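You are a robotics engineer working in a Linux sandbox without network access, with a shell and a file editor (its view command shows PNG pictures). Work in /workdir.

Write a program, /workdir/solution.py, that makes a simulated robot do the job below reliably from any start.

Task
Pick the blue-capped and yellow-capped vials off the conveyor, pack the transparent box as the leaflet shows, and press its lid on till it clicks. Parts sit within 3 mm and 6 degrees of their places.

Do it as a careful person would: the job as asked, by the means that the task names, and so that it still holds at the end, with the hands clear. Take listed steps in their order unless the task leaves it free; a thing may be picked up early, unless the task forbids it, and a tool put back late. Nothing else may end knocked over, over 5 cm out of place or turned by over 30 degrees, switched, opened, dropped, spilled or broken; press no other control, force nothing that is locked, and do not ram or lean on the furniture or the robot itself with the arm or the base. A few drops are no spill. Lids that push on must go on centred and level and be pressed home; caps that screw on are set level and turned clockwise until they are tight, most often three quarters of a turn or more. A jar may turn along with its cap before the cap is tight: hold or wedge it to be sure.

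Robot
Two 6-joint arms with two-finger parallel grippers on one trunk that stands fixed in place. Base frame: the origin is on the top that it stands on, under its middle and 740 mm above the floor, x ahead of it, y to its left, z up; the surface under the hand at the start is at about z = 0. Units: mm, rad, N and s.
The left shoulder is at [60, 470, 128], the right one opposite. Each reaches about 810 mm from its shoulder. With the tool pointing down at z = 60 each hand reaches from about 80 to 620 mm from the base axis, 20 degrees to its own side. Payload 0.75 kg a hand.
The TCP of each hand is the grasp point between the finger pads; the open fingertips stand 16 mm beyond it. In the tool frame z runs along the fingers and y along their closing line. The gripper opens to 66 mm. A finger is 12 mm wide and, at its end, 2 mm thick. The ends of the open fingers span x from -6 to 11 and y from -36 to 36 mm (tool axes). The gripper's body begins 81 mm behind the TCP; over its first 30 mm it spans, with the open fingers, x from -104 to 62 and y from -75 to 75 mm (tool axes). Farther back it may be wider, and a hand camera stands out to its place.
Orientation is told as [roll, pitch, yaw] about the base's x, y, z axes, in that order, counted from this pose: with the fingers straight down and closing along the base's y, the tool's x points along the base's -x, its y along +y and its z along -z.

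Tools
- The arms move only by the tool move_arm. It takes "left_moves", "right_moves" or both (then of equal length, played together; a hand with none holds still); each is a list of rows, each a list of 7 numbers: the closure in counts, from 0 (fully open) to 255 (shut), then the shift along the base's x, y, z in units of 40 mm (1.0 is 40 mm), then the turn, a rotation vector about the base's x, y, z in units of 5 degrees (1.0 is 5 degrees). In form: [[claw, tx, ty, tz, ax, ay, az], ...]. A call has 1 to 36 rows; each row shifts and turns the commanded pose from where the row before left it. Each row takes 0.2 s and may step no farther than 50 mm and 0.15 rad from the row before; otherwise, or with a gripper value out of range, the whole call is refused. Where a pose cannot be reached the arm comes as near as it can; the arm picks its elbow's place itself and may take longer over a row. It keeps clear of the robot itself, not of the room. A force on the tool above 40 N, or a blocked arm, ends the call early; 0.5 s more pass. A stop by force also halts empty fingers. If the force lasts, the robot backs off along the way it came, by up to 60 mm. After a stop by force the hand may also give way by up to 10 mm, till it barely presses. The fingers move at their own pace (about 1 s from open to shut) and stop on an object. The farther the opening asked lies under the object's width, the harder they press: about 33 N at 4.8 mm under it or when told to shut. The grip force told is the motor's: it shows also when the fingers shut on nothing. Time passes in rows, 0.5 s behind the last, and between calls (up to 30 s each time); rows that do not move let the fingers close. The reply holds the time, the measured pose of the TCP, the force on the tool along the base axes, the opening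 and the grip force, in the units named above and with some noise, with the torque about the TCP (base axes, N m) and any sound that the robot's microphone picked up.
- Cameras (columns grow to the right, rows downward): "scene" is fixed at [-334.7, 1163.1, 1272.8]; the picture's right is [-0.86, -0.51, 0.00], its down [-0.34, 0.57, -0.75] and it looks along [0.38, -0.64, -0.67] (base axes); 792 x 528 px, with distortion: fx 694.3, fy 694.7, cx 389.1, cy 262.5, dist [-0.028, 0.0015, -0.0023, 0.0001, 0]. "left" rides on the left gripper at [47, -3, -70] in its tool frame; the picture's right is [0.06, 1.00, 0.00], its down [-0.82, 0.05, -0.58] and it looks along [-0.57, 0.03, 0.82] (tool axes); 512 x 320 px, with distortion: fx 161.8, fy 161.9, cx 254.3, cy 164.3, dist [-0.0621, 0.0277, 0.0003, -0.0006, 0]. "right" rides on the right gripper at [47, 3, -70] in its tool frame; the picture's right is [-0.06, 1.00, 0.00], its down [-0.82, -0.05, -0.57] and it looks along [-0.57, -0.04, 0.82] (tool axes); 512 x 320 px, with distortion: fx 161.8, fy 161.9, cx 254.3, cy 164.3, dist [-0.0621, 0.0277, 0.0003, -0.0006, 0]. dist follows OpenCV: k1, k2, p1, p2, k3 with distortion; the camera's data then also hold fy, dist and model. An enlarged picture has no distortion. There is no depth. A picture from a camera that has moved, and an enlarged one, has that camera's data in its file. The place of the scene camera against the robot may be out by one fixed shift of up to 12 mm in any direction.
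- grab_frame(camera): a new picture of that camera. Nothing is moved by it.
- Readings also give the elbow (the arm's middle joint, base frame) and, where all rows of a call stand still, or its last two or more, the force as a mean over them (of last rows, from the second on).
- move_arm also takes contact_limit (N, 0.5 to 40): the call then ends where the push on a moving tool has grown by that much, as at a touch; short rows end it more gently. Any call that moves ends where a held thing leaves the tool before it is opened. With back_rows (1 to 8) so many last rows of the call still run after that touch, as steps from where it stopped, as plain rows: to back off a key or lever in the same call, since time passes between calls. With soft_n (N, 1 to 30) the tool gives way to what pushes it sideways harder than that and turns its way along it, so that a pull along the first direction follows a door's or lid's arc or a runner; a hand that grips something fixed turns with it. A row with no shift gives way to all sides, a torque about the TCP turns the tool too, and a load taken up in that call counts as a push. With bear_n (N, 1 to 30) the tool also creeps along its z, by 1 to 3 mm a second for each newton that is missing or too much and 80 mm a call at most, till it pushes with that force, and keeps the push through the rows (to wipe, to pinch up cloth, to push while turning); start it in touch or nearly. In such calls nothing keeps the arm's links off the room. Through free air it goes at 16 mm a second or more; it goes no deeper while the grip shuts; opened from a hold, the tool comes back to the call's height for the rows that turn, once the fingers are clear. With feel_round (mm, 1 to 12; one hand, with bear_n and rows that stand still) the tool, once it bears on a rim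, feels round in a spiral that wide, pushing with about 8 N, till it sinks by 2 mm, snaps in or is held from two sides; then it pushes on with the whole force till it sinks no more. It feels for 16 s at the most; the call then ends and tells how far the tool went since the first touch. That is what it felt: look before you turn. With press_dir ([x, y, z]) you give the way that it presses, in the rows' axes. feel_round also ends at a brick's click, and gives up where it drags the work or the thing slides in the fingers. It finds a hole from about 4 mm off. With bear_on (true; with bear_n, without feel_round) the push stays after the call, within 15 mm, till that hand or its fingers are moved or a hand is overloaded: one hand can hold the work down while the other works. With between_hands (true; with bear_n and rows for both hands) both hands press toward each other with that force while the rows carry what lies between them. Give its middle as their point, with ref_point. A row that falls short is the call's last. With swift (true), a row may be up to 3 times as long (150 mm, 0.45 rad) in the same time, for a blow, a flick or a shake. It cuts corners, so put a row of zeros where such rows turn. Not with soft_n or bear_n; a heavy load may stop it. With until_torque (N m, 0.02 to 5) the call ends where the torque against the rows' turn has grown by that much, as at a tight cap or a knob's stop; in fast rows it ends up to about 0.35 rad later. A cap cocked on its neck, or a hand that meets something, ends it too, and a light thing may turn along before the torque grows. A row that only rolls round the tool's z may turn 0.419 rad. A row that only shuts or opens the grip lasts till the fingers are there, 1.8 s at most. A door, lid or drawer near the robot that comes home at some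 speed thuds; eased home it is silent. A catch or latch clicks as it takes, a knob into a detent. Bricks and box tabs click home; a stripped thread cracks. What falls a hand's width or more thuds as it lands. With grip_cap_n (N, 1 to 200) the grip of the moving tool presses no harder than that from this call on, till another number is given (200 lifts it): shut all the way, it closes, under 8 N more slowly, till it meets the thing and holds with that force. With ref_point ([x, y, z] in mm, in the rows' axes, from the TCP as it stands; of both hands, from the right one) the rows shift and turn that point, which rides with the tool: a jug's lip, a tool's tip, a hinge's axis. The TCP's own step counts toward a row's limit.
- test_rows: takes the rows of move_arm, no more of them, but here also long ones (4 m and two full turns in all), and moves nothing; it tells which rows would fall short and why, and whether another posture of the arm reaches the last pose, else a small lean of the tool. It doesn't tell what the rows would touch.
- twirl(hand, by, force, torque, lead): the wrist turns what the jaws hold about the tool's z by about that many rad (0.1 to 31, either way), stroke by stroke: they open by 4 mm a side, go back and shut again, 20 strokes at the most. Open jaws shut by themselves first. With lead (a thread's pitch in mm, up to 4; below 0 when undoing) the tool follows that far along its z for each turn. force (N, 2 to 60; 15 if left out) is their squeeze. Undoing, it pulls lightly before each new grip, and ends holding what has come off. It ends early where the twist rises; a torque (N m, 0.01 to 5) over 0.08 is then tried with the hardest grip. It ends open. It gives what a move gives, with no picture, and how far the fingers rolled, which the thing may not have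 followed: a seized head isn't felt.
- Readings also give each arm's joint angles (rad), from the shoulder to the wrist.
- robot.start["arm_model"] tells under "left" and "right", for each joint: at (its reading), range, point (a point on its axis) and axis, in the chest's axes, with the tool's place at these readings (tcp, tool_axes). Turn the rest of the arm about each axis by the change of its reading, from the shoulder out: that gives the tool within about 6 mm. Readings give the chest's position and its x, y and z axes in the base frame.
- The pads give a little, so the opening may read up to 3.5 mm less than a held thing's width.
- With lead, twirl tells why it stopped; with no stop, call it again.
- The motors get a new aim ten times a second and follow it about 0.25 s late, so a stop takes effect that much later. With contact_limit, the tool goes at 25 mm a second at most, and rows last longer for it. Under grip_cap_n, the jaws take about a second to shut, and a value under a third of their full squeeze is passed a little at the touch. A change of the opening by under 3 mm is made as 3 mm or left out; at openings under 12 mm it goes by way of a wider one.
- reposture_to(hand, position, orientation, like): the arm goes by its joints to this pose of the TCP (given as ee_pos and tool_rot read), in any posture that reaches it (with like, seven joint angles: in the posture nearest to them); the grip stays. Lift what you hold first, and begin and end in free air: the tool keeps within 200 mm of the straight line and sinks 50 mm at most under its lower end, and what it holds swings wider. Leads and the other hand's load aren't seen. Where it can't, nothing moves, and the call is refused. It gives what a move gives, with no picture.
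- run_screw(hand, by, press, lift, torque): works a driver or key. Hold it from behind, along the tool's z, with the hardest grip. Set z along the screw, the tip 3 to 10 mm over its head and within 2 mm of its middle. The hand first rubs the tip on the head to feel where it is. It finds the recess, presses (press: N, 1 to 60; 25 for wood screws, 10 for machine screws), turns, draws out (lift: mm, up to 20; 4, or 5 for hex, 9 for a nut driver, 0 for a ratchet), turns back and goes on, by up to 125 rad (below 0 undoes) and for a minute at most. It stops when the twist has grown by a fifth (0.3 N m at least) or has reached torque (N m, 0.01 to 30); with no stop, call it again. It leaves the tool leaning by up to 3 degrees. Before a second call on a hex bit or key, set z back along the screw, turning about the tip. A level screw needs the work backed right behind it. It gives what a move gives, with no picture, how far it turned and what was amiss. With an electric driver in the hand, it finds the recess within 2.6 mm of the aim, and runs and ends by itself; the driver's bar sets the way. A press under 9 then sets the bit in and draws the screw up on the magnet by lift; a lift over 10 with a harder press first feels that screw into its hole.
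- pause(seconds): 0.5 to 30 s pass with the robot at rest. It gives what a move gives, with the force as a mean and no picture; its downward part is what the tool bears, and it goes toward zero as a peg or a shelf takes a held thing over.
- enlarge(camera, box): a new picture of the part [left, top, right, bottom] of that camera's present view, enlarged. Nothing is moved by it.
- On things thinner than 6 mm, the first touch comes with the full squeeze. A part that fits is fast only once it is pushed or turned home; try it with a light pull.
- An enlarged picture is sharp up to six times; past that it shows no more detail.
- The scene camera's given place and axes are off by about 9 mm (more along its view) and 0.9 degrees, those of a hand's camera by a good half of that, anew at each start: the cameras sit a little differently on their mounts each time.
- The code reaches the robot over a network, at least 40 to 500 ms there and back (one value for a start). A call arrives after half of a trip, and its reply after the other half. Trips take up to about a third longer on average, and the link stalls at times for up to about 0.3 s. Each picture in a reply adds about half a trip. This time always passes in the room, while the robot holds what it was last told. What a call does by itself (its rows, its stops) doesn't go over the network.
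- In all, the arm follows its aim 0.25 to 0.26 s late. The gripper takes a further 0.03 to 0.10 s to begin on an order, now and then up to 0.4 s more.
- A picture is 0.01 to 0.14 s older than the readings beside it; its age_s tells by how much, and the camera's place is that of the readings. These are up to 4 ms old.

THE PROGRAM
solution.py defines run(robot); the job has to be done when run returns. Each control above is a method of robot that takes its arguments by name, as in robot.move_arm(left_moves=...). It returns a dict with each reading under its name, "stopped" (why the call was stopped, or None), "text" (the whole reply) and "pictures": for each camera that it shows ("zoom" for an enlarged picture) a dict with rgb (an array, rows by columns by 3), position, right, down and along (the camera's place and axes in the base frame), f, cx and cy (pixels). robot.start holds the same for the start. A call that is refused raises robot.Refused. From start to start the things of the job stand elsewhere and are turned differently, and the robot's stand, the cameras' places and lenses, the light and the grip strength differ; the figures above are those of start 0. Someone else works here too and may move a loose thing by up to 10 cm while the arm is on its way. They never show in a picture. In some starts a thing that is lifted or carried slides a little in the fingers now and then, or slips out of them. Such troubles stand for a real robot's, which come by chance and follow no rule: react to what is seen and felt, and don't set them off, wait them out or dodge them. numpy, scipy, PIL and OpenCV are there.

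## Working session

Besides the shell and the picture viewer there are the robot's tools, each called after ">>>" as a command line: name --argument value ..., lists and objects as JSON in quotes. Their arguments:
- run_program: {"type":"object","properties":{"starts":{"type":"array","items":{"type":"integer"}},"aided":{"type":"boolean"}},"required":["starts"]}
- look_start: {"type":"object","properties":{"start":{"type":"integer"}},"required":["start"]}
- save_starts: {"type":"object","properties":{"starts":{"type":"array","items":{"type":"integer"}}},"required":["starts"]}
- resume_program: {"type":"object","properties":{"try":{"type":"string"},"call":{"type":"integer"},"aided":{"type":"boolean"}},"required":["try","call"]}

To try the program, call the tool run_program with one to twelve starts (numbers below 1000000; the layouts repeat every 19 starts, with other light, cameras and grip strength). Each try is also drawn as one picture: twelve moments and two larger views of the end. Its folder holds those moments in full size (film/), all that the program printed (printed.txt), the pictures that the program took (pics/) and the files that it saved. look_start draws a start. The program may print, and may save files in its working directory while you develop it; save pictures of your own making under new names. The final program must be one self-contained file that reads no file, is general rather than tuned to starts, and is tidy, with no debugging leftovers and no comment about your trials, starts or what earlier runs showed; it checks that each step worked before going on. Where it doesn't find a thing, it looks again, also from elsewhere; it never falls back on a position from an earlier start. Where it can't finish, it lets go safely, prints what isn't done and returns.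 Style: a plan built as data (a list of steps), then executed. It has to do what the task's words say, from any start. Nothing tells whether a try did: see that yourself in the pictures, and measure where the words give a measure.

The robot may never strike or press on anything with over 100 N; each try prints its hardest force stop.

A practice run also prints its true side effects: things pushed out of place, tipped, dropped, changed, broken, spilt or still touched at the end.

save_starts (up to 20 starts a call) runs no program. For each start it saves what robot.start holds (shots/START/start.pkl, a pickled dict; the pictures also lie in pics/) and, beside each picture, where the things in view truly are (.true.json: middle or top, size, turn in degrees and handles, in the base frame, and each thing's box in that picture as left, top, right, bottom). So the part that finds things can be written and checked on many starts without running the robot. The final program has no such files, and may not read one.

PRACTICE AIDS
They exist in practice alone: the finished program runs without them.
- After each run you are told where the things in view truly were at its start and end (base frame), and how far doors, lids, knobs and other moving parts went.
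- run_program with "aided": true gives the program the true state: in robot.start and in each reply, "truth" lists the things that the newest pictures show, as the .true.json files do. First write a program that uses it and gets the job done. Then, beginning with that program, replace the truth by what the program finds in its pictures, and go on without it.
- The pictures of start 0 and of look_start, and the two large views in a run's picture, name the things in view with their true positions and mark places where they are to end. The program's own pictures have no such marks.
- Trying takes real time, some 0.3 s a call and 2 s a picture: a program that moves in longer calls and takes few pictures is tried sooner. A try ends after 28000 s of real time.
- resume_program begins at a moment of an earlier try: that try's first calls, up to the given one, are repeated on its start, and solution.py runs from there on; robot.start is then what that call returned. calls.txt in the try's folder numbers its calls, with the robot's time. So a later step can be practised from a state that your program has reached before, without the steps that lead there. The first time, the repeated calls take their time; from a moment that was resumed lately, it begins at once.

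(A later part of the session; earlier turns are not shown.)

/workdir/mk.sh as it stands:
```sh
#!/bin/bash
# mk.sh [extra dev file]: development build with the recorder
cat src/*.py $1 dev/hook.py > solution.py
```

```bash
cd /workdir && cat src/50_bench.py
```

```text
# ---------------------------------------------------------------- the bench: what is where, and the calibration

Sighting = namedtuple('Sighting', 'arm angles levers mark seen weight')
SIGHT_NOISE = np.diag(np.repeat([0.15, 0.06 * DEG], 3) ** 2)
LONGEST_REACH = 592.0                                              # shoulder to wrist
SPARE = 14.0                                                       # of it, kept in hand when planning
CLEAR = 15.0                                                       # room that is kept on the way
SHOULDER = 105.0                                                   # radius of a shoulder's housing
# The station's fixed parts, from the middle of the box.  The conveyor's frame, rails, brackets and motor
# (x, y, half sizes, top); the front, slope and half breadth of the leaflet's stand; the back wall.
CONVEYOR = 155.0
FIXTURES = [(CONVEYOR, 0, 35, 472, BELT), (CONVEYOR, 0, 28, 472, 64),
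            *((CONVEYOR, y, 38, 9, 66) for y in (-420, -140, 140, 420)), (CONVEYOR + 100, 452, 65, 22, 55)]
STAND_FRONT, STAND_SLOPE, STAND_BREADTH, WALL = 280.0, 0.5, 238.0, 445.0
NEAREST_STATION = flat(175, 0, 0)                                  # to keep clear of till the box has been seen
# The gripper's rail, camera, bracket and wrist: tool x, half sizes, the spacing of points, and their tool z.
BODY = [(0, 22.5, 75, 15, [-70]), (0, 30, 75, 30, [-96]), (51, 11, 11, 22, [-68, -90]),
        (-80, 25, 25, 25, [-94, -132]), (0, 33, 33, 33, [-140, -220])]


def hand_points(opening):
    """Points on the surface of the gripper, in the tool frame."""
    z = np.array([16, 10, 4, -2, -9, -17, -26, -36, -48, -62.0])
    low, high, thick = finger_span(z)
    fingers = [np.stack([x, side * (opening / 2 + y), z], -1)
               for x in (low, (low + high) / 2, high) for y in (0 * z, thick) for side in (-1, 1)]
    return np.vstack([*fingers, *(patch(length, breadth, step) + [x, 0, z] for x, length, breadth, step, heights in BODY for z in heights)])


def clearance(points, blocks):
    """The distance from each point to the nearest block, where that is small."""
    least = np.full(points.shape[:-1], 60.0)
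    for pose, length, breadth, radius, top in blocks:
        close = points[..., 2] < top + 60
        near = points[close]
        beyond = np.abs((near[:, :2] - pose[:2, 3]) @ pose[:2, :2]) - (length, breadth)
        side = norm(np.maximum(beyond, 0)) + np.minimum(beyond.max(-1), 0) - radius
        over = near[:, 2] - top
        least[close] = np.minimum(least[close], np.where((side > 0) & (over > 0), np.hypot(side, over), np.maximum(side, over)))
    return least


def strain(arm, poses, spare=0.0):
    """For each tool pose, how awkward it is for the arm; infinite where it is out of reach, or within spare of that."""
    wrist = carry(poses, WRIST[None])[..., 0, :] - arm.shoulder
    bearing = np.arctan2(wrist[..., 1], wrist[..., 0])
    stretch = np.minimum(norm(wrist), 600)
    slope = np.arctan2(wrist[..., 2], norm(wrist[..., :2])) - np.arccos(stretch / 606)
    forearm = spokes(bearing) * np.cos(slope)[..., None] + Z * np.sin(slope)[..., None]
    x, y, z = np.einsum('...i,...ij->j...', forearm, poses[..., :3, :3])
    bend = np.arccos(np.clip(z, -1, 1))
    twisted = np.maximum(np.abs(np.arctan2(y, -x)), np.abs(wrap(np.arctan2(-poses[..., 0, 1], poses[..., 1, 1]) - bearing)))
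    slack = spare / 3 * DEG
    reached = ((stretch < LONGEST_REACH - spare) & (norm(wrist[..., :2]) > 120 + spare) & (twisted < 166 * DEG - slack)
               & (bend > 10 * DEG + slack) & (bend < 121 * DEG - slack) & (np.abs(bearing) < 125 * DEG))
    return np.where(reached, (twisted / (90 * DEG)) ** 2 + (np.maximum(stretch - LONGEST_REACH + 60, 0) / 25) ** 2, np.inf)


class Calibration:
    """Sightings of marks, which are things of known shape that lie level, and the arms' errors that explain them."""

    def __init__(self, arms):
        self.arms, self.sightings = arms, []

    def learn(self, view, mark, found):
        """Adds a fit of a mark; returns by how much, at worst, this arm's sightings then disagree."""
        found = fit(view, mark.kind.outline, mark.kind.turned_like(found.pose, mark.pose), (20, 6), [2])
        weight = np.linalg.cholesky(np.linalg.inv(found.covariance + SIGHT_NOISE)).T
        self.sightings.append(Sighting(view.arm, view.angles, view.arm.levers(view.angles), mark,
                                       inv(view.pose) @ found.pose, weight))
        self.adjust()
        return max(norm(s.mark.place - (s.arm.tool_at(s.angles) @ s.arm.lens() @ s.seen)[:3, 3])
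                   for s in self.sightings if s.mark is mark and s.arm is view.arm)

    def forget(self, arm):
        self.sightings = [sighting for sighting in self.sightings if sighting.arm is not arm]
        arm.errors, arm.calibrated = np.zeros(len(SPREAD)), False

    def adjust(self):
        marks = list(dict.fromkeys(sighting.mark for sighting in self.sightings))
        count, groups = len(SPREAD), []
        for index, arm in enumerate(self.arms):
            own = [(s.angles, s.levers, marks.index(s.mark), inv(s.seen), s.weight) for s in self.sightings if s.arm is arm]
            if own:
                groups.append((arm, slice(index * count, (index + 1) * count), *map(np.array, zip(*own))))

        def places(unknowns):
            return np.array([flat(x, y, mark.pose[2, 3], yaw / 100)
                             for mark, (x, y, yaw) in zip(marks, unknowns[2 * count:].reshape(-1, 3))])

        def misses(unknowns):
            result, poses = [unknowns[:2 * count] / 2], places(unknowns)
            for arm, part, angles, levers, which, unseen, weight in groups:
                errors = unknowns[part] * SPREAD
                miss = untwist(inv(arm.tool_at(angles, errors, levers) @ arm.lens(errors)) @ poses[which] @ unseen)
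                result.append(np.einsum('nij,nj->ni', weight, miss).ravel() / 2)
            return np.concatenate(result)

        start = np.concatenate([arm.errors / SPREAD for arm in self.arms]
                               + [[*mark.place[:2], heading(mark.pose) * 100] for mark in marks])
        best = start + least_squares(lambda change: misses(start + change), 0 * start, method='lm', max_nfev=8 * len(start)).x
        for arm, part, *_ in groups:
            arm.errors = best[part] * SPREAD
        for mark, pose in zip(marks, places(best)):
            mark.pose = pose


class Bench:
    """Both arms, all that has been seen, and the ways between it."""

    def __init__(self, robot):
        self.robot = robot
        self.arms = Arm(robot, 'left'), Arm(robot, 'right')
        self.calibration = Calibration(self.arms)
        self.things = []
        self.box = None
        self.parked = set()

    def nearest(self, point, arms=None):
        return min(arms or self.arms, key=lambda arm: norm(arm.shoulder - point))

    def look(self, arm, at=None, zoom=1.0):
        """A picture from the arm's camera, enlarged round a point if one is given."""
        if at is None or zoom < 1.2:
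            return View(self.robot.grab_frame(camera=arm.side)['pictures'][arm.side], arm)
        size = np.array(arm.wide.rgb.shape[1::-1])
        middle = arm.wide.pixels(carry(inv(arm.tool @ arm.lens()), at))
        corner = np.round(np.clip(middle - size / zoom / 2, 0, size - size / zoom))
        box = [int(value) for value in (*corner, *(corner + size / zoom))]
        return View(self.robot.enlarge(camera=arm.side, box=box)['pictures']['zoom'], arm)

    @property
    def station(self):
        """The frame of the box's fixture, with x towards the conveyor."""
        return flat(*self.box.place, wrap(heading(self.box.pose) + 90 * DEG, np.pi)) if self.box else NEAREST_STATION

    def obstacles(self, but=None):
        blocks = [Block(np.eye(4), 2000, 2000, 0, 0), Block(np.eye(4), 0, 0, 55, 900)]
        blocks += [Block(frame(arm.shoulder), 0, 0, SHOULDER, 200) for arm in self.arms]
        if self.box:
            blocks += [Block(self.station @ flat(x, y, 0), length, breadth, 0, top) for x, y, length, breadth, top in FIXTURES]
        return blocks + [block for thing in self.things if thing is not but for block in thing.kind.blocks(thing.pose)]

    def skyline(self):
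        """The obstacles, and whatever may stand unseen on the table or the conveyor."""
        vials = BELT + Vial.height
        if not self.box:
            return self.obstacles() + [Block(np.eye(4), 2000, 2000, 0, vials + 15)]
        return self.obstacles() + [Block(np.eye(4), 2000, 2000, 0, Vial.height),
                                   Block(self.station @ flat(CONVEYOR, 0, 0), 26, 472, 0, vials)]

    def free(self, points, blocks):
        """The distance from each point to anything, where that is small."""
        x, y, z = np.moveaxis(carry(inv(self.station), points), -1, 0)
        stand = STAND_FRONT + STAND_SLOPE * np.maximum(z - 50, 0) - x
        if self.box:
            stand = np.minimum(np.maximum(stand, np.abs(y) - STAND_BREADTH), WALL - x)
        return np.minimum(clearance(points, blocks), stand)

    def room(self, poses, points, blocks):
        """For each tool pose, the least distance from these points of the tool to anything."""
        return self.free(carry(poses, points), blocks).min(-1)

    @staticmethod
    def bulk(arm):
        """Points on the hand and on what it holds, in the tool frame."""
        points = hand_points(max(arm.width, FULL_OPENING * (1 - arm.claw / 255)))
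        return points if arm.load is None else np.vstack([points, carry(arm.load.pose, arm.load.kind.hull)])

    def lifted(self, arm, pose, least=0.0):
        """The lowest pose straight above this one from which the hand is free to go."""
        poses = np.array([shifted(pose, Z * lift) for lift in least + np.arange(0, 200, 6)])
        room = self.room(poses, self.bulk(arm), self.skyline())
        return poses[np.argmax(np.minimum(room, CLEAR + 4))]

    def rise(self, arm):
        clear = self.lifted(arm, arm.tool)
        if clear[2, 3] > arm.tool[2, 3] + 1:
            arm.pull_up(clear[2, 3] - arm.tool[2, 3] + 3)

    def go(self, arm, goal, descent=0.0):
        """Takes the tool up, across and down to a pose, with the other arm out of the way."""
        for other in self.arms:
            if other is not arm and other not in self.parked:
                self.park(other)
        self.parked.discard(arm)
        self.travel(arm, goal, descent)

    def travel(self, arm, goal, descent=0.0):
        self.rise(arm)
        start, end, points, blocks = arm.tool, self.lifted(arm, goal, descent), self.bulk(arm), self.skyline()
        ways = [[shifted(start, Z * up), shifted(end, Z * down)] for up, down in ((0, 0), (30, 0), (0, 30), (50, 50))]
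        for x, y in ((240, 200), (200, 330), (280, 120), (280, 330)):
            for z in (20, 70):
                spot = (x, arm.sign * y, max(start[2, 3], end[2, 3]) + z)
                ways += [[start, frame(spot, axes), end] for axes in (end[:3, :3], start[:3, :3], attitude(arm.bearing(spot), 10 * DEG))]
        best, most, pace = None, 5.0, 36.0 if arm.load is None else 28.0
        for way in ways:
            stops = [start] + [pose for pose in way if norm(gap(start, pose)) > 1e-3]
            poses = np.concatenate([[start]] + [arm.route(first, second, 20.0) for first, second in zip(stops, stops[1:])])
            rooms = self.room(poses, points, blocks)
            if rooms.min() > most and arm.trail(stops[1:], pace) is not None:
                best, most = stops[1:], rooms.min()
                if most > min(CLEAR if arm.calibrated else 2 * CLEAR, rooms[0], rooms[-1]) - 3:
                    break
        if best is None:
            raise Trouble(f'the {arm.side} arm has no clear way')
        if best:
            arm.move(*best, pace=pace)
        if end[2, 3] > goal[2, 3] + 0.5 or (best and best[-1][2, 3] > goal[2, 3] + 0.5):
            arm.move(goal, pace=10.0)

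    def park(self, arm):
        spot = arm.shoulder * [1, 1, 0] + [210, -arm.sign * 20, 270]
        self.travel(arm, frame(spot, attitude(arm.bearing(spot))))
        self.parked.add(arm)

    def outlooks(self, arm, point, distances, yaws, leans, rolls=(0,)):
        """The safe tool poses that have a point in clear view, and their strain; angles in degrees."""
        poses = []
        for yaw in yaws:
            for lean in leans:
                for roll in rolls:
                    axes = attitude(yaw * DEG, lean * DEG, roll * DEG)
                    poses += [frame(point - axes @ (arm.lens()[:3, 3] + distance * CLEAR_VIEW), axes) for distance in distances]
        poses = np.array(poses)
        poses = poses[np.isfinite(strain(arm, poses, 2 * SPARE if arm.calibrated else 3 * SPARE))]
        poses = poses[self.room(poses, hand_points(FULL_OPENING), self.skyline()) > (CLEAR + 10 if arm.calibrated else 45)]
        return poses, strain(arm, poses)

    def face(self, arm, point, distance, yaw=None):
        """Takes the camera as straight above a point, and as near this distance and yaw, as it can get; False if it cannot."""
        for farther in (1, 1.25, 1.6):
            poses, cost = self.outlooks(arm, point, [distance * farther], range(-180, 180, 15), range(-10, 61, 10))
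            if len(poses):
                cost = cost + (np.arccos(-poses[:, 2, 2]) / (25 * DEG)) ** 2
                if yaw is not None:
                    cost = cost + (wrap(np.arctan2(-poses[:, 0, 1], poses[:, 1, 1]) - yaw) / (20 * DEG)) ** 2
                arm.set_opening(FULL_OPENING)
                self.go(arm, poses[np.argmin(cost)])
                return True
        return False

    def survey(self, arm, point, distance, yaw=None, zoom=1.0):
        """A picture of a point that shows as much detail as one from this distance would."""
        if not self.face(arm, point, distance, yaw):
            raise Trouble(f'the {arm.side} arm cannot look there')
        return self.look(arm, point, zoom * norm(carry(arm.tool, arm.lens()[:3, 3]) - point) / distance)

    def calibrate(self, arm, mark, count=9):
        """Looks at the insert from postures that differ as much as they can."""
        self.calibration.forget(arm)
        middle = mark.place + Z * INSERT.slab
        poses, _ = self.outlooks(arm, middle, (220, 280, 380), range(-180, 180, 30), (-15, 0, 15, 30, 40), (-20, 0, 20))
        wrists = carry(poses, WRIST[None])[:, 0] - arm.shoulder
        twisted = wrap(np.arctan2(-poses[:, 0, 1], poses[:, 1, 1]) - np.arctan2(wrists[:, 1], wrists[:, 0]))
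        traits = np.c_[wrists / 120, poses[:, :2, 2] / 0.4, twisted / 0.8]
        chosen = [int(np.argmin(norm(traits - traits.mean(0))))]
        while len(chosen) < min(count, len(poses)):
            chosen.append(int(np.argmax(norm(traits[:, None] - traits[chosen]).min(1))))
        arm.set_opening(FULL_OPENING)
        seen = 0
        for index in [chosen[0]] + sorted(chosen[1:], key=lambda index: twisted[index]):
            self.go(arm, poses[index])
            view = self.look(arm, middle, norm(carry(arm.tool, arm.lens()[:3, 3]) - middle) / 220)
            for found in INSERT.locate(view, mark.place, 40, mark.place[2])[:1]:
                if self.calibration.learn(view, mark, found) > 4:
                    raise Trouble('the insert has moved during the calibration')
                seen += 1
        if seen < 6:
            raise Trouble('too few good views of the insert')
        arm.calibrated = True
```

```bash
cd /workdir && cat src/60_hands.py src/70_job.py src/90_plan.py
```

```text
# ---------------------------------------------------------------- picking up and seating

LEANS = np.arange(0, 41, 5) * DEG
LIFT = 80.0                     # about so far a part is lifted from, and lowered to, its place


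def posts_of(things):
    return [Post(thing.pose, thing.kind.width / 2 + 0.7, thing.kind.height + (-0.3 if thing.kind is INSERT else 0.5))
            for thing in things if thing.kind not in (BOX, LID)]


class Hands:
    """Takes parts up and seats them, measuring as it goes."""

    def __init__(self, bench):
        self.bench = bench
        self.origin = None                      # where the load last stood
        self.tried = []                         # the tool's poses in the grasps made since the last success

    def cost(self, arm, poses, opening, but=None, spare=SPARE):
        """For each tool pose, how awkward and how cramped it is."""
        cost = strain(arm, poses, spare) + strain(arm, shifted(poses, Z * LIFT), spare)
        reached = np.isfinite(cost)
        room = self.bench.room(poses[reached], hand_points(opening), self.bench.obstacles(but))
        cost[reached] += np.where(room > (0.3 if spare else -1), (np.maximum(6 - room, 0) / 2) ** 2, np.inf)
        return cost

    def choose_grasp(self, arm, thing, seat):
        """The cost of the best grasp that also serves at the seat, and that grasp in the thing's frame."""
        kind = thing.kind
        grasps = np.array([[[astride(tips, yaw, lean) for yaw in kind.yaws] for lean in LEANS] for tips in kind.tips])
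        poses = thing.pose @ grasps
        taking = self.cost(arm, poses, kind.width + kind.margin, thing)
        for pose in self.tried:
            taking += 4 * np.exp(-norm((poses - pose)[..., :3, :] * [2, 2, 2, 0.03]).sum(-1) ** 2 / 4)
        seating = self.cost(arm, seat @ grasps, kind.width + 5, thing)
        seating = np.min([np.roll(seating, round(turned / (2 * np.pi) * len(kind.yaws)), 2) for turned in kind.turns], 0)
        cost = taking + seating + ((LEANS[:, None] - kind.lean) / (15 * DEG)) ** 2 + np.arange(len(kind.tips))[:, None, None] * 0.7
        return cost.min(), grasps[np.unravel_index(np.argmin(cost), cost.shape)]

    def choose_arm(self, thing, seat):
        """The arm, and its grasp, that take a thing to its seat with the most ease."""
        options = [(*self.choose_grasp(arm, thing, seat), arm) for arm in self.bench.arms if arm.calibrated]
        cost, grasp, arm = min(options, key=lambda option: option[0])
        if np.isinf(cost):
            raise Trouble(f'there is no way to grip the {thing.kind.name}')
        return arm, grasp

    def choose_turn(self, arm, seat, held):
        """The seat, turned so that the hand has the most ease with a thing that it holds like this."""
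        seats = np.array([seat @ flat(0, 0, 0, turned) for turned in held.kind.turns])
        cost = self.cost(arm, seats @ inv(held.pose), held.kind.width + 5, spare=0.0)
        if np.isinf(cost.min()):
            raise Trouble(f'the {held.kind.name} cannot be seated as it is held')
        return seats[np.argmin(cost)]

    def measure(self, arm, thing):
        """A close look at a thing; gives its pose, or None if it is not about where it should be."""
        kind = thing.kind
        view = self.bench.look(arm, carry(thing.pose, Z * kind.height * 0.7), kind.zoom)
        posts = posts_of(other for other in self.bench.things if other is not thing)
        found = fit(view, kind.outline, thing.pose, kind.doubt, reaches(view, thing.pose, 7), thing.pose, posts)
        if not kind.trusts(found):
            found = next(iter(kind.locate(view, thing.place, 12, thing.place[2], posts)), None)
        if found is None or norm(found.pose[:2, 3] - thing.place[:2]) > 15:
            return None
        return kind.turned_like(found.pose, thing.pose)

    def pick(self, arm, thing, grasp):
        bench, kind = self.bench, thing.kind
        above = Z * (kind.height - kind.tips[0] + 6)
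        arm.set_opening(kind.width + kind.margin)
        bench.go(arm, shifted(thing.pose @ grasp, above + Z * 10), 20)
        pose = self.measure(arm, thing)
        if pose is None:
            raise Trouble(f'the {kind.name} is no longer where it was')
        thing.pose = level(pose)
        goal = thing.pose @ grasp
        self.tried.append(goal)
        arm.move(shifted(goal, above), goal, pace=8.0)
        if norm(gap(arm.tool, goal)[:3]) > 1.5:
            arm.nudge(goal, PINCH[:3, 3])
        if norm(gap(arm.tool, goal)[:3]) > 4:
            raise Trouble(f'the fingers do not get down round the {kind.name}')
        arm.grip(0)
        if not kind.width - 5 < arm.width < kind.width + 2:
            raise Trouble(f'the fingers have not closed on the {kind.name}')
        bench.things.remove(thing)
        held = inv(arm.tool) @ thing.pose
        across = carry(held, Z * (inv(thing.pose) @ arm.tool @ PINCH)[2, 3])[1]
        arm.load = Thing(kind, shifted(held, -Y * across))
        self.origin = thing.pose
        if not isinstance(kind, Round):
            self.draw_out(arm)
        bench.rise(arm)
        self.check_load(arm)

    def draw_out(self, arm):
        """Slides a wide load, barely lifted, out from under the shoulder or the conveyor."""
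        start, hull, blocks = self.origin, arm.load.kind.hull + Z * 20, self.bench.obstacles()
        if clearance(carry(start, hull), blocks).min() > 12:
            return
        moves = np.array([(x, y, yaw * DEG) for x, y, _ in ring(0, 70, 10) for yaw in range(-40, 41, 10)])
        ways = np.array([[frame((x, y, 0)) @ start @ flat(0, 0, 0, yaw) for x, y, yaw in np.linspace(0 * move, move, 4)] for move in moves])
        points = carry(ways, hull)
        rooms = np.array([clearance(points, [block]).min(-1) for block in blocks])
        cost = (norm(moves * [1, 1, 100]) + 15 * np.maximum(12 - rooms[..., -1].min(0), 0)
                + 30 * (np.minimum(rooms[..., 0], 6) - rooms.min(-1)).clip(0).sum(0))
        cost[np.isinf(strain(arm, ways[:, -1] @ inv(arm.load.pose), SPARE))] += 1000
        way = ways[np.argmin(cost)]
        arm.move(*(shifted(pose @ inv(arm.load.pose), Z * 2) for pose in way[[0, -1]]), pace=8.0, touching=True)
        self.origin = way[-1]

    def look_at_load(self, arm):
        kind = arm.load.kind
        return self.bench.look(arm, carry(arm.tool @ arm.load.pose, Z * kind.height * 0.3), kind.zoom)

    @staticmethod
    def measure_load(view, posts=()):
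        """Finds how the load lies in the fingers, in which it may have slid, swung and spun; None if it cannot."""
        arm, kind = view.arm, view.arm.load.kind
        if arm.width < kind.width - 8:
            raise Trouble(f'the {kind.name} has slipped out of the fingers')
        pinch = arm.tool @ PINCH
        best = fit(view, kind.outline, arm.tool @ arm.load.pose, (0.6, 0.6, 0.6, 0.4, 1, 1), [3, 2, 2], pinch, posts)
        if best.share > 0.8 and best.count > kind.least / 2:
            return best
        spins = range(-16, 17, 8) if kind is INSERT else [0]
        slips = [(slide, swing, spin) for slide in (0, 7) for swing in range(-48, 49, 6) for spin in spins]
        for slide, swing, spin in sorted(slips, key=lambda slip: norm(np.array(slip))):
            guess = pinch @ twist([0, 0, slide, 0, swing * DEG, 0]) @ inv(PINCH) @ arm.load.pose @ flat(0, 0, 0, spin * DEG)
            found = fit(view, kind.outline, guess, (3, 1.5, 3, 1.5, 4, 4), reaches(view, guess, 4), pinch, posts)
            best = found if found.count * found.share > 1.15 * best.count * best.share else best
            if kind.trusts(best) and best.share > 0.88:
                break
        return best if kind.trusts(best) else None

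    def check_load(self, arm):
        """Measures the load in free air, if need be against other backgrounds; gives the picture."""
        for _ in range(3):
            view = self.look_at_load(arm)
            found = self.measure_load(view)
            if found:
                arm.load.pose = inv(arm.tool) @ found.pose
                return view
            arm.pull_up(20)
        raise Trouble(f'the {arm.load.kind.name} cannot be made out in the fingers')

    def inspect(self, arm, holder):
        """Measures the load and, where the picture shows it, the insert that is to hold it; gives the holder's pose."""
        view = self.check_load(arm)
        if holder.kind is INSERT:
            load = Thing(arm.load.kind, arm.tool @ arm.load.pose)
            posts = posts_of([load, *self.bench.things])
            guess = shove(view, INSERT.openings, holder.pose, 7, posts)
            found = fit(view, INSERT.openings, guess, (1.5, 1.5, 1, 0.3, 0.3, 0.7), [3, 2, 2], flat(*load.place[:2], BOX.floor), posts)
            if found.share > 0.5 and found.count > 15:
                return found.pose
        return holder.pose

    def sinks(self, arm, holder, seat, height):
        """Whether the load stands upright at no more than this height over its seat."""
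        if (arm.tool @ arm.load.pose)[2, 3] > seat[2, 3] + height:
            return False
        found = self.measure_load(self.look_at_load(arm), posts_of([holder]))
        if not found or found.pose[2, 3] > seat[2, 3] + height or tilt(found.pose) > arm.load.kind.cant:
            return False
        arm.load.pose = inv(arm.tool) @ found.pose
        return True

    def seat(self, arm, holder, spot):
        """Lowers the load to a pose given in the holder's frame; gives that pose as last seen."""
        load, kind, holder = arm.load, arm.load.kind, Thing(holder.kind, holder.pose)

        def lower(height, touching=False):
            arm.nudge(shifted(holder.pose @ spot, Z * height) @ inv(load.pose), load.place, touching=touching)

        def offset():
            return gap(holder.pose @ spot, arm.tool @ load.pose)

        for _ in range(6):
            spot = inv(holder.pose) @ self.choose_turn(arm, holder.pose @ spot, load)
            self.bench.go(arm, shifted(holder.pose @ spot, Z * (kind.sink + 24)) @ inv(load.pose), 20)
            holder.pose = self.inspect(arm, holder)
            if norm(offset()[3:5]) > 5 * DEG:
                continue
            lower(kind.sink + 11)
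            holder.pose = self.inspect(arm, holder)
            for height in (6, 4.5, 3):
                lower(kind.sink + height)
                if norm(offset()[:2]) < 0.7:
                    break
            lower(max(kind.sink - 9, 1), True)
            if not self.sinks(arm, holder, holder.pose @ spot, kind.sink - kind.bite):
                continue
            for _ in range(3):
                if offset()[2] > 2.5:
                    lower(0.5, True)
            if self.sinks(arm, holder, holder.pose @ spot, kind.drop):
                return holder.pose @ spot
        raise Trouble(f'the {kind.name} does not go in')

    @staticmethod
    def press_home(arm):
        """Bears straight down, ever harder, till something clicks, and eases off; tells whether it did."""
        def bear(force):
            arm.send(np.zeros((15, 6)), bear_n=force, press_dir=[0, 0, -1])

        clicked = False
        for force in (12, 19, 24, 29):
            if not clicked:
                bear(force)
                clicked = 'snap' in arm.heard or 'click' in arm.heard
        bear(2)
        arm.lead = np.zeros(6)
        return clicked

    def release(self, arm):
        arm.grip(arm.load.kind.width + 5)
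        arm.load = None
        self.bench.rise(arm)

    def put_back(self, arm):
        """Stands the load where it came from."""
        goal = self.origin @ inv(arm.load.pose)
        try:
            self.bench.go(arm, shifted(goal, Z * 40), 20)
            arm.move(goal, pace=5.0, touching=True)
        except Trouble as trouble:
            print(f'putting the {arm.load.kind.name} back: {trouble}')
        self.release(arm)


# ---------------------------------------------------------------- the steps of the job

BOSS = len(INSERT.holes)                        # the desiccant's place is numbered after the holes
SPOTS = [frame(hole + Z * (INSERT.slab - Vial.sink)) for hole in INSERT.holes] + [frame(Z * (INSERT.height - DESICCANT.sink))]


class Job:
    def __init__(self, robot):
        self.bench = Bench(robot)
        self.hands = Hands(self.bench)
        self.insert = None
        self.packed = {}                        # by the number of its place
        self.last_seen = {INSERT: (200, 300), BOX: (235, 0), DESICCANT: (200, -100), LID: (200, -300)}

    def known(self, kind):
        return [thing for thing in self.bench.things if thing.kind is kind and thing not in self.packed.values()]

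    def note(self, kind, pose, floor):
        """Keeps a thing that has been seen, in place of what was believed to stand there."""
        thing = Thing(kind, flat(*pose[:2, 3], floor, heading(pose)))
        for other in self.known(kind):
            if kind not in VIALS or norm(other.place - thing.place) < 18:
                self.bench.things.remove(other)
        self.bench.things.append(thing)
        self.last_seen[kind] = thing.place[:2]
        return thing

    def find(self, kind, distance=300.0):
        """A thing that stands on the table; if it is not known, it is sought outward from where it was last seen."""
        bench = self.bench
        for thing in self.known(kind):
            return thing
        unseen = patch(300, 600, 40) + [300, 0, kind.height / 2]
        unseen = unseen[bench.free(unseen, bench.obstacles()) > 0]
        unseen = unseen[np.argsort(norm(unseen[:, :2] - self.last_seen[kind]))]
        while len(unseen):
            place, unseen = unseen[0], unseen[1:]
            arm = bench.nearest(place, [arm for arm in bench.arms if arm.calibrated])
            if not bench.face(arm, place, distance):
                continue
            view = bench.look(arm)
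            for found in kind.locate(view, place, 200):
                if bench.free(carry(found.pose, [Z * kind.height]), [])[0] > -8:
                    return self.note(kind, found.pose, 0.0)
            sight = unseen + np.array([0.1, 0.2, 0.3])[:, None, None] * (view.pose[:3, 3] - unseen)
            seen = view.shows(carry(inv(view.pose), unseen[:, None] + kind.hull)).mean(1) > 0.8
            unseen = unseen[~(seen & (norm(unseen - place) < 190) & (bench.free(sight, bench.obstacles()) > 0).all(0))]
        raise Trouble(f'the {kind.name} is nowhere to be seen')

    def find_insert(self):
        for arm in self.bench.arms[::-1]:
            self.bench.park(arm)
        insert = self.find(INSERT, 330.0)
        self.bench.calibrate(self.bench.nearest(insert.place), insert)

    def find_box(self):
        bench = self.bench
        arm, box = next(arm for arm in bench.arms if arm.calibrated), self.find(BOX, 400.0)
        middle = box.place + Z * BOX.height / 2
        for yaw in (0, -60, 60):
            view = bench.survey(arm, middle, 270, arm.bearing(middle) + yaw * DEG)
            for found in BOX.locate(view, box.place, 15)[:1]:
                bench.calibration.learn(view, box, found)
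                break
            else:
                raise Trouble('the box is not where it seemed to be')
        bench.box = box

    def transfer(self, thing, holder, spot):
        """Picks a thing up and lowers it to its spot in the holder; gives the arm, which still holds it, and the seat."""
        bench = self.bench
        arm, grasp = self.hands.choose_arm(thing, holder.pose @ spot)
        if holder.kind is BOX:                  # the load will hide the box, so it is measured first from that very posture
            seat = self.hands.choose_turn(arm, holder.pose @ spot, Thing(thing.kind, inv(grasp)))
            arm.set_opening(FULL_OPENING)
            bench.go(arm, shifted(seat @ grasp, Z * (thing.kind.sink + 12)), 20)
            found = fit(bench.look(arm), BOX.mouth, holder.pose, (3, 3, 1.5, 0.3, 0.3, 1), [6, 3, 2, 2], holder.pose)
            if found.share > 0.6:
                holder = Thing(BOX, found.pose)
        self.hands.pick(arm, thing, grasp)
        return arm, self.hands.seat(arm, holder, spot)

    def pack_insert(self):
        bench = self.bench
        arm, seat = self.transfer(self.find(INSERT), bench.box, frame(Z * BOX.floor))
        self.hands.release(arm)
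        insert = self.note(INSERT, seat, BOX.floor)
        for yaw in (-45, 45):
            view = bench.survey(arm, insert.place + Z * INSERT.slab, 230, arm.bearing(insert.place) + yaw * DEG)
            found = next(iter(INSERT.locate(view, insert.place, 20, BOX.floor)), None)
            if found is None or norm(found.pose[:3, 3] - seat[:3, 3]) > 6 or tilt(found.pose) > 2.5 * DEG:
                raise Trouble('the insert does not lie on the floor of the box')
            bench.calibration.learn(view, insert, found)
        self.insert = insert

    def calibrate_other_arm(self):
        for arm in self.bench.arms:
            if not arm.calibrated:
                self.bench.calibrate(arm, self.insert)

    def survey_conveyor(self):
        bench = self.bench
        for y in (380, 130, -130, -380):
            place = carry(bench.station, (CONVEYOR, y, BELT + Vial.height))
            arm = bench.nearest(place)
            view = bench.survey(arm, place, 240, -arm.sign * 10 * DEG)
            for kind in VIALS:
                for found in kind.locate(view, place, 180, BELT):
                    if abs(carry(inv(bench.station), found.pose[:3, 3])[0] - CONVEYOR) < 20:
                        self.note(kind, found.pose, BELT)

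    def pair(self, vials, holes):
        """The vial and the hole to do next: the hardest pair of the matching that is easiest in all."""
        grasps = np.array([[astride(Vial.tips[0], yaw, lean) for yaw in ROUND] for lean in LEANS])
        costs = []
        for arm in self.bench.arms:
            taking, seating = (np.array([(strain(arm, pose @ grasps, SPARE) + strain(arm, shifted(pose @ grasps, Z * LIFT), SPARE)).min(1)
                                         for pose in poses])
                               for poses in ([vial.pose for vial in vials], [self.insert.pose @ SPOTS[hole] for hole in holes]))
            costs.append((taking[:, None] + seating + ((LEANS - Vial.lean) / (15 * DEG)) ** 2).min(2))
        costs = np.minimum(np.min(costs, 0), 100) ** 2
        vial, hole = max(zip(*linear_sum_assignment(costs)), key=lambda pair: costs[pair])
        return vials[vial], holes[hole]

    def pack(self, thing, number):
        arm, seat = self.transfer(thing, self.insert, SPOTS[number])
        self.hands.release(arm)
        packed = Thing(thing.kind, seat)
        pose = self.hands.measure(arm, packed)
        if pose is None or norm(pose[:3, 3] - packed.place) > 3:
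            print('unsure', None if pose is None else gap(seat, pose))
        self.packed[number] = Thing(thing.kind, self.insert.pose @ SPOTS[number])
        self.bench.things.append(self.packed[number])

    def pack_vial(self, kind, holes):
        holes = [hole for hole in holes if hole not in self.packed]
        if len(self.known(kind)) < len(holes):
            self.survey_conveyor()
        if not self.known(kind):
            raise Trouble(f'no {kind.name} is to be seen')
        self.pack(*self.pair(self.known(kind), holes))

    def pack_desiccant(self):
        self.pack(self.find(DESICCANT), BOSS)

    def close_lid(self):
        bench = self.bench
        for arm in bench.arms:
            arm.heard = ''
        arm, seat = self.transfer(self.find(LID), bench.box, frame(Z * (BOX.height - LID.sink)))
        if not self.hands.press_home(arm):
            raise Trouble('the lid does not click')
        bench.things.append(Thing(LID, seat))
        self.hands.release(arm)

    def stand_clear(self):
        for arm in self.bench.arms:
            arm.set_opening(FULL_OPENING)
            if arm not in self.bench.parked:
                self.bench.park(arm)

    def recover(self):
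        """Empties the hands, raises them, and forgets where the loose things were."""
        bench = self.bench
        for arm in bench.arms:
            if arm.load and arm.width < arm.load.kind.width - 8:
                self.last_seen[arm.load.kind] = arm.tool[:2, 3]
                arm.load = None
            if arm.load:
                self.hands.put_back(arm)
            elif arm not in bench.parked:
                arm.grip(max(arm.width + 6, 30))
                bench.rise(arm)
        bench.things = [thing for thing in (bench.box, self.insert, *self.packed.values()) if thing]


# ---------------------------------------------------------------- the plan

Step = namedtuple('Step', 'title action arguments', defaults=[()])
MIDDLE_ROW, OUTER_ROWS = range(4), range(4, 12)
PLAN = [
    Step('find the insert and calibrate the arm beside it', Job.find_insert),
    Step('find the box', Job.find_box),
    Step('put the insert into the box', Job.pack_insert),
    Step('calibrate the other arm', Job.calibrate_other_arm),
    *(Step(f'put yellow-capped vial {number + 1} into the middle row', Job.pack_vial, (YELLOW, MIDDLE_ROW)) for number in range(4)),
    *(Step(f'put blue-capped vial {number + 1} into an outer row', Job.pack_vial, (BLUE, OUTER_ROWS)) for number in range(8)),
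    Step('put the desiccant into the middle of the insert', Job.pack_desiccant),
    Step('press the lid on till it clicks', Job.close_lid),
    Step('take the hands clear', Job.stand_clear),
]
TRIES = 3


def run(robot):
    job = Job(robot)
    for index, step in enumerate(PLAN):
        for _ in range(TRIES):
            try:
                step.action(job, *step.arguments)
                job.hands.tried.clear()
                break
            except Trouble as trouble:
                print(f'{step.title}: {trouble}')
                job.recover()
        else:
            print('Not done:', '; '.join(step.title for step in PLAN[index:]))
            return
```

```bash
cd /workdir && cat dev/hook.py st.py vw.py mkres.py edit.py; ./mk.sh; python -c "import solution"
```

```text
# ================= development only =================
import pickle as _pk, time as _time, traceback as _tb
np.set_printoptions(precision=2, suppress=True, linewidth=200)
_real_run = run
_LOG = []; _STATE = {'rec': None}
def _say(*a):
    rec = _STATE['rec']; _LOG.append('[%d] ' % (len(rec.log) if isinstance(rec, _Rec) else rec.i if rec else 0) + ' '.join(str(x) for x in a))
_U = np.repeat([1, DEG], 3)
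def _wrap(cls, name, after):
    old = getattr(cls, name)
    def new(self, *a, **k):
        try: r = old(self, *a, **k)
        except Trouble as t:
            _say('  !', name, t); raise
        after(self, r, *a, **k); return r
    setattr(cls, name, new)
def _lean(R): return np.arccos(-R[2, 2]) / DEG
_wrap(Hands, 'choose_arm', lambda s, r, thing, seat: _say('grasp', r[0].side, thing.kind.name, thing.place, '->', seat[:3, 3], 'cost %.1f lean %.0f z %.1f' % (s.choose_grasp(r[0], thing, seat)[0], _lean(r[1]), r[1][2, 3])))
_wrap(Hands, 'measure', lambda s, r, arm, thing: _say('  measured', None if r is None else gap(thing.pose, r) / _U))
_wrap(Job, 'find', lambda s, r, *a: _say('found', r.kind.name, r.place, '%.0f' % (heading(r.pose) / DEG)))
_wrap(Hands, 'pick', lambda s, r, arm, *a: _say('  picked width', arm.width, 'held', untwist(inv(PINCH) @ arm.load.pose)[:3]))
_oml = Hands.measure_load
def _nml(view, *a):
    r = _oml(view, *a)
    if r is None: _say('  load unseen'); return r
    h = inv(view.arm.tool @ PINCH) @ r.pose; ax = h[:3, 2]; t = -h[2, 3] / ax[2]
    _say('  load at pinch x,y %.2f %.2f height %.1f swing %.1f roll %.1f share %.2f n %d w %.1f' % (*(h[:3, 3] + t * ax)[:2], t, np.arctan2(ax[0], -ax[2]) / DEG, np.arcsin(ax[1]) / DEG, r.share, r.count, view.arm.width))
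    return r
Hands.measure_load = staticmethod(_nml)
_wrap(Hands, 'inspect', lambda s, r, arm, holder: _say('  holder', 'kept' if r is holder.pose else gap(holder.pose, r) / _U))
_wrap(Hands, 'sinks', lambda s, r, arm, holder, seat, height: _say('  sinks', r, 'off', gap(seat, arm.tool @ arm.load.pose) / _U))
_VIEWS = {}; _FITS = []
def _call():
    rec = _STATE['rec']; return len(rec.log) if isinstance(rec, _Rec) else rec.i
def _seen(s, v, *a, **k):
    v.call = _call(); arm = v.arm
    _VIEWS[v.call] = dict(pose=v.pose, tool=arm.tool, lens=arm.lens(), width=arm.width, side=arm.side, angles=arm.angles, load=arm.load and (arm.load.kind.name, arm.load.pose.copy()), things=[(t.kind.name, t.pose.copy()) for t in s.things])
_wrap(Bench, 'look', _seen)
_ofit = fit
def fit(view, outline, guess, *a, **k):
    r = _ofit(view, outline, guess, *a, **k)
    if hasattr(outline, '__self__'): _FITS.append((getattr(view, 'call', 0), outline.__self__.name, outline.__name__, inv(view.pose) @ r.pose, r.share, r.count))
    return r
_wrap(Arm, 'nudge', lambda s, r, goal, point, **k: _say('    nudge miss', gap(goal @ frame(point), s.tool @ frame(point)) / _U, 'z %.1f' % carry(s.tool, point)[2], 'F', s.force))
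_wrap(Calibration, 'learn', lambda s, r, view, mark, found: _say('learn', view.arm.side, mark.kind.name, '%.2f' % r, mark.place, '%.2f' % (heading(mark.pose) / DEG), 'share %.2f n %d' % (found.share, found.count)))
_wrap(Job, 'survey_conveyor', lambda s, r: _say('survey', [(t.kind.name[0], *np.round(t.place[:2]).astype(int).tolist()) for t in s.bench.things if t.kind in VIALS]))
class _Rec:
    def __init__(s, robot): s._r = robot; s.log = []; s.start = robot.start; s.Refused = robot.Refused
    def __getattr__(s, name):
        f = getattr(s._r, name)
        def call(**k):
            r = f(**k); s.log.append((name, k, _pack(r)))
            if 'bear_n' in k: _say('  bear', k['bear_n'], r['left_ft_force'], r['right_ft_force'])
            extra = [l for l in r['text'].split('\n') if 'heard' in l or 'stopped' in l or 'short' in l or 'reach' in l]
            if extra: _say('   ##', extra)
            return r
        return call
def _pack(r):
    r = dict(r)
    if r.get('pictures'): r['pictures'] = {c: {**p, 'rgb': cv2.imencode('.png', np.asarray(p['rgb']))[1]} for c, p in r['pictures'].items()}
    return r
import io as _io
_KINDS = {k.name: k for k in (INSERT, BOX, LID, DESICCANT, *VIALS)}
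class _P(_pk.Pickler):
    def persistent_id(s, o):
        if isinstance(o, Part): return ('kind', o.name)
        if o is _STATE['rec']: return ('robot', '')
        if isinstance(o, type) and globals().get(o.__name__) is o: return ('class', o.__name__)
class _Un(_pk.Unpickler):
    def persistent_load(s, p): return _KINDS[p[1]] if p[0] == 'kind' else _STATE['rec'] if p[0] == 'robot' else globals()[p[1]]
def _stepped(index, step):
    def action(job, *a):
        rec = _STATE['rec']; _say('STEP', index, step.title)
        if isinstance(rec, _Rec):
            f = _io.BytesIO(); _P(f).dump(job); _CK[index] = _CK.get(index) or (len(rec.log), f.getvalue())
        try: step.action(job, *a)
        except Trouble as t:
            _say('TROUBLE', t); raise
    return step._replace(action=action)
_CK = {}
PLAN[:] = [_stepped(i, s) for i, s in enumerate(PLAN)]
_Job = Job
def run(robot):
    global Job
    rec = _STATE['rec'] = _Rec(robot); t = _time.time(); c = _time.process_time()
    if 'RESUME' in globals():
        import base64, zlib
        job = _Un(_io.BytesIO(zlib.decompress(base64.b64decode(RESUME[1])))).load(); _init = _Job.__init__
        _Job.__init__ = lambda s, r: s.__dict__.update(job.__dict__); del PLAN[:RESUME[0]]
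        if 'EXPERIMENT' in globals(): PLAN[:] = [Step('experiment', EXPERIMENT)]
    try: _real_run(rec)
    except Exception: print(_tb.format_exc()[-700:])
    finally:
        _pk.dump((_pack(robot.start), rec.log), open('rec.pkl', 'wb')); _pk.dump(_CK, open('ck.pkl', 'wb')); _pk.dump((_VIEWS, _FITS), open('views.pkl', 'wb')); open('log.txt', 'w').write('\n'.join(_LOG) + '\n')
        print('real %.0f s, cpu %.0f s, calls %d, pictures %d' % (_time.time() - t, _time.process_time() - c, len(rec.log), sum(n in ('grab_frame', 'enlarge') for n, _, _ in rec.log)))
_wrap(Hands, 'draw_out', lambda s, r, arm: _say('  drawn to', s.origin[:3, 3], '%.0f' % (heading(s.origin) / DEG), arm.force))
import sys,re,glob,numpy as np
num=r'-?\d+\.?\d*'; quiet=len(sys.argv)>2
tot=[0,0]
for d in sorted(glob.glob(f'/workdir/runs/{sys.argv[1]}*')):
    L=open(d+'/log.txt').read().split('\n'); print('==',d.split('/')[-1])
    row=None
    def out(row):
        if row:
            tot[0]+=1; tot[1]+=row.count('NO')
            if not quiet or re.search('NO|TROUBLE|##|unseen|kept|None',row) and not re.search(r'^\s*\d+ \w [il] [^NTU#]*$',row.replace('kept','').replace("## ['heard: snap']",'')): print(row)
    for l in L:
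        if ' grasp ' in l:
            out(row); m=re.match(r'\[(\d+)\] grasp (\w)\w+ (\w).*cost (\S+) lean (\S+) z (\S+)',l); row='%4s %s %s c%s L%s |'%m.groups()[:5]; kind=m[3]
        elif row is None:
            if 'TROUBLE' in l or '##' in l: print(l[:170])
        elif 'picked' in l: row+=' w'+re.search(r'width (\S+)',l)[1]
        elif 'load at' in l:
            v=[float(x) for x in re.findall(num,l.split('x,y')[1])]
            if '(' not in row or abs(v[3]-last[3])>2.5 or abs(v[2]-last[2])>1.5 or abs(v[4]-last[4])>1.5 or v[5]<0.8: row+=' (x%.1f y%.1f h%.1f s%.0f r%.1f %.2f)'%tuple(v[:6])
            last=v
        elif 'nudge miss' in l:
            v=[float(x) for x in re.findall(num,l.split('miss')[1])]; row+=' %.1f'%np.hypot(*v[:2])+('[z%+.0f]'%v[2] if abs(v[2])>2.5 else '')
        elif 'sinks' in l:
            v=[float(x) for x in re.findall(num,l.split('off')[1])]; row+=' <%s%.1f@%.0f>'%('' if 'True' in l else 'NO ',np.hypot(*v[:2]),v[2])
        elif 'holder' in l:
            if 'kept' in l: row+=' kept' if kind not in 'il' else ''
            else: v=[float(x) for x in re.findall(num,l.split('holder')[1])]; row+=' H%.1f'%np.hypot(*v[:2])
        elif 'load unseen' in l: row+=' UNSEEN'
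        elif 'measured None' in l: row+=' None'
        elif 'snap' in l: row+=' snap'
        elif 'TROUBLE' in l or '##' in l: row+='\n      '+l[:150]+'\n      '
    out(row)
print('transfers',tot[0],'blocked',tot[1])
# vw.py run "[calls]" [columns] [scale]: recorded views with their fits, without a replay
from devlib import *
KINDS={k.name:k for k in (INSERT,BOX,LID,DESICCANT,*VIALS)}
class FA:
    def __init__(s,r): s.l=r['lens']; s.tool=r['tool']; s.width=r['width']; s.load=r['load'] and Thing(KINDS[r['load'][0]],r['load'][1].copy()); s.side=r['side']; s.angles=r['angles']
    def lens(s): return s.l
    def read_camera(s,t): pass
    def tool_at(s,a): return s.tool
class Run:
    def __init__(s,run):
        d=glob.glob(f'/workdir/runs/{run.replace("_","_start") if "start" not in run else run}')[0]; s.name=d.split('/')[-1]
        s.start,s.log=pickle.load(open(d+'/rec.pkl','rb')); s.views,s.fits=pickle.load(open(d+'/views.pkl','rb'))
    def view(s,call):
        call=min(s.views,key=lambda c:abs(c-call)); r=s.views[call]
        v=View(list(unpack(s.log[call-1][2])['pictures'].values())[0],FA(r)); v.call=call; v.things=[Thing(KINDS[n],p) for n,p in r['things']]; return v
    def drawn(s,call,scale=1.2,fits=True):
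        v=s.view(call); G={}
        for c,name,o,pose,share,count in s.fits:
            k=(name,tuple(np.round(pose[:3,3]/40)))
            if c==v.call and fits and (k not in G or count*share>=G[k][3]*G[k][4]): G[k]=(name,o,pose,share,count)
        F=sorted(G.values(),key=lambda f:-f[3]*f[4])[:8]
        im=draw(v,[(v.pose@f[2],getattr(KINDS[f[0]],f[1])) for f in F if f[3]>0.3],scale)
        cv2.putText(im,f'{s.name[-3:]}:{v.call} '+' '.join('%s %.2f/%d'%(f[0][:3],f[3],f[4]) for f in F[:4]),(3,14),0,0.45,(255,255,0),1); return im
if __name__=='__main__':
    R=Run(sys.argv[1]); sheet([R.drawn(c,float(sys.argv[4]) if len(sys.argv)>4 else 1.2) for c in eval(sys.argv[2])],int(sys.argv[3]) if len(sys.argv)>3 else 3)
# mkres.py run step [experiment file]: build a solution that resumes at that step
import sys,pickle,base64,zlib,subprocess
ck=pickle.load(open(f'/workdir/runs/{sys.argv[1]}/ck.pkl','rb')); k=int(sys.argv[2]); call,blob=ck[k]
open('/workdir/tmp/res.py','w').write((open(sys.argv[3]).read() if len(sys.argv)>3 else '')+f'\nRESUME = ({k}, {base64.b64encode(zlib.compress(blob))!r})\n')
subprocess.run(['/workdir/mk.sh','tmp/res.py']); print('resume at call',call)
def sub(f,a,b):
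    s=open('/workdir/src/'+f).read(); assert s.count(a)==1,(f,a,s.count(a)); open('/workdir/src/'+f,'w').write(s.replace(a,b))
```

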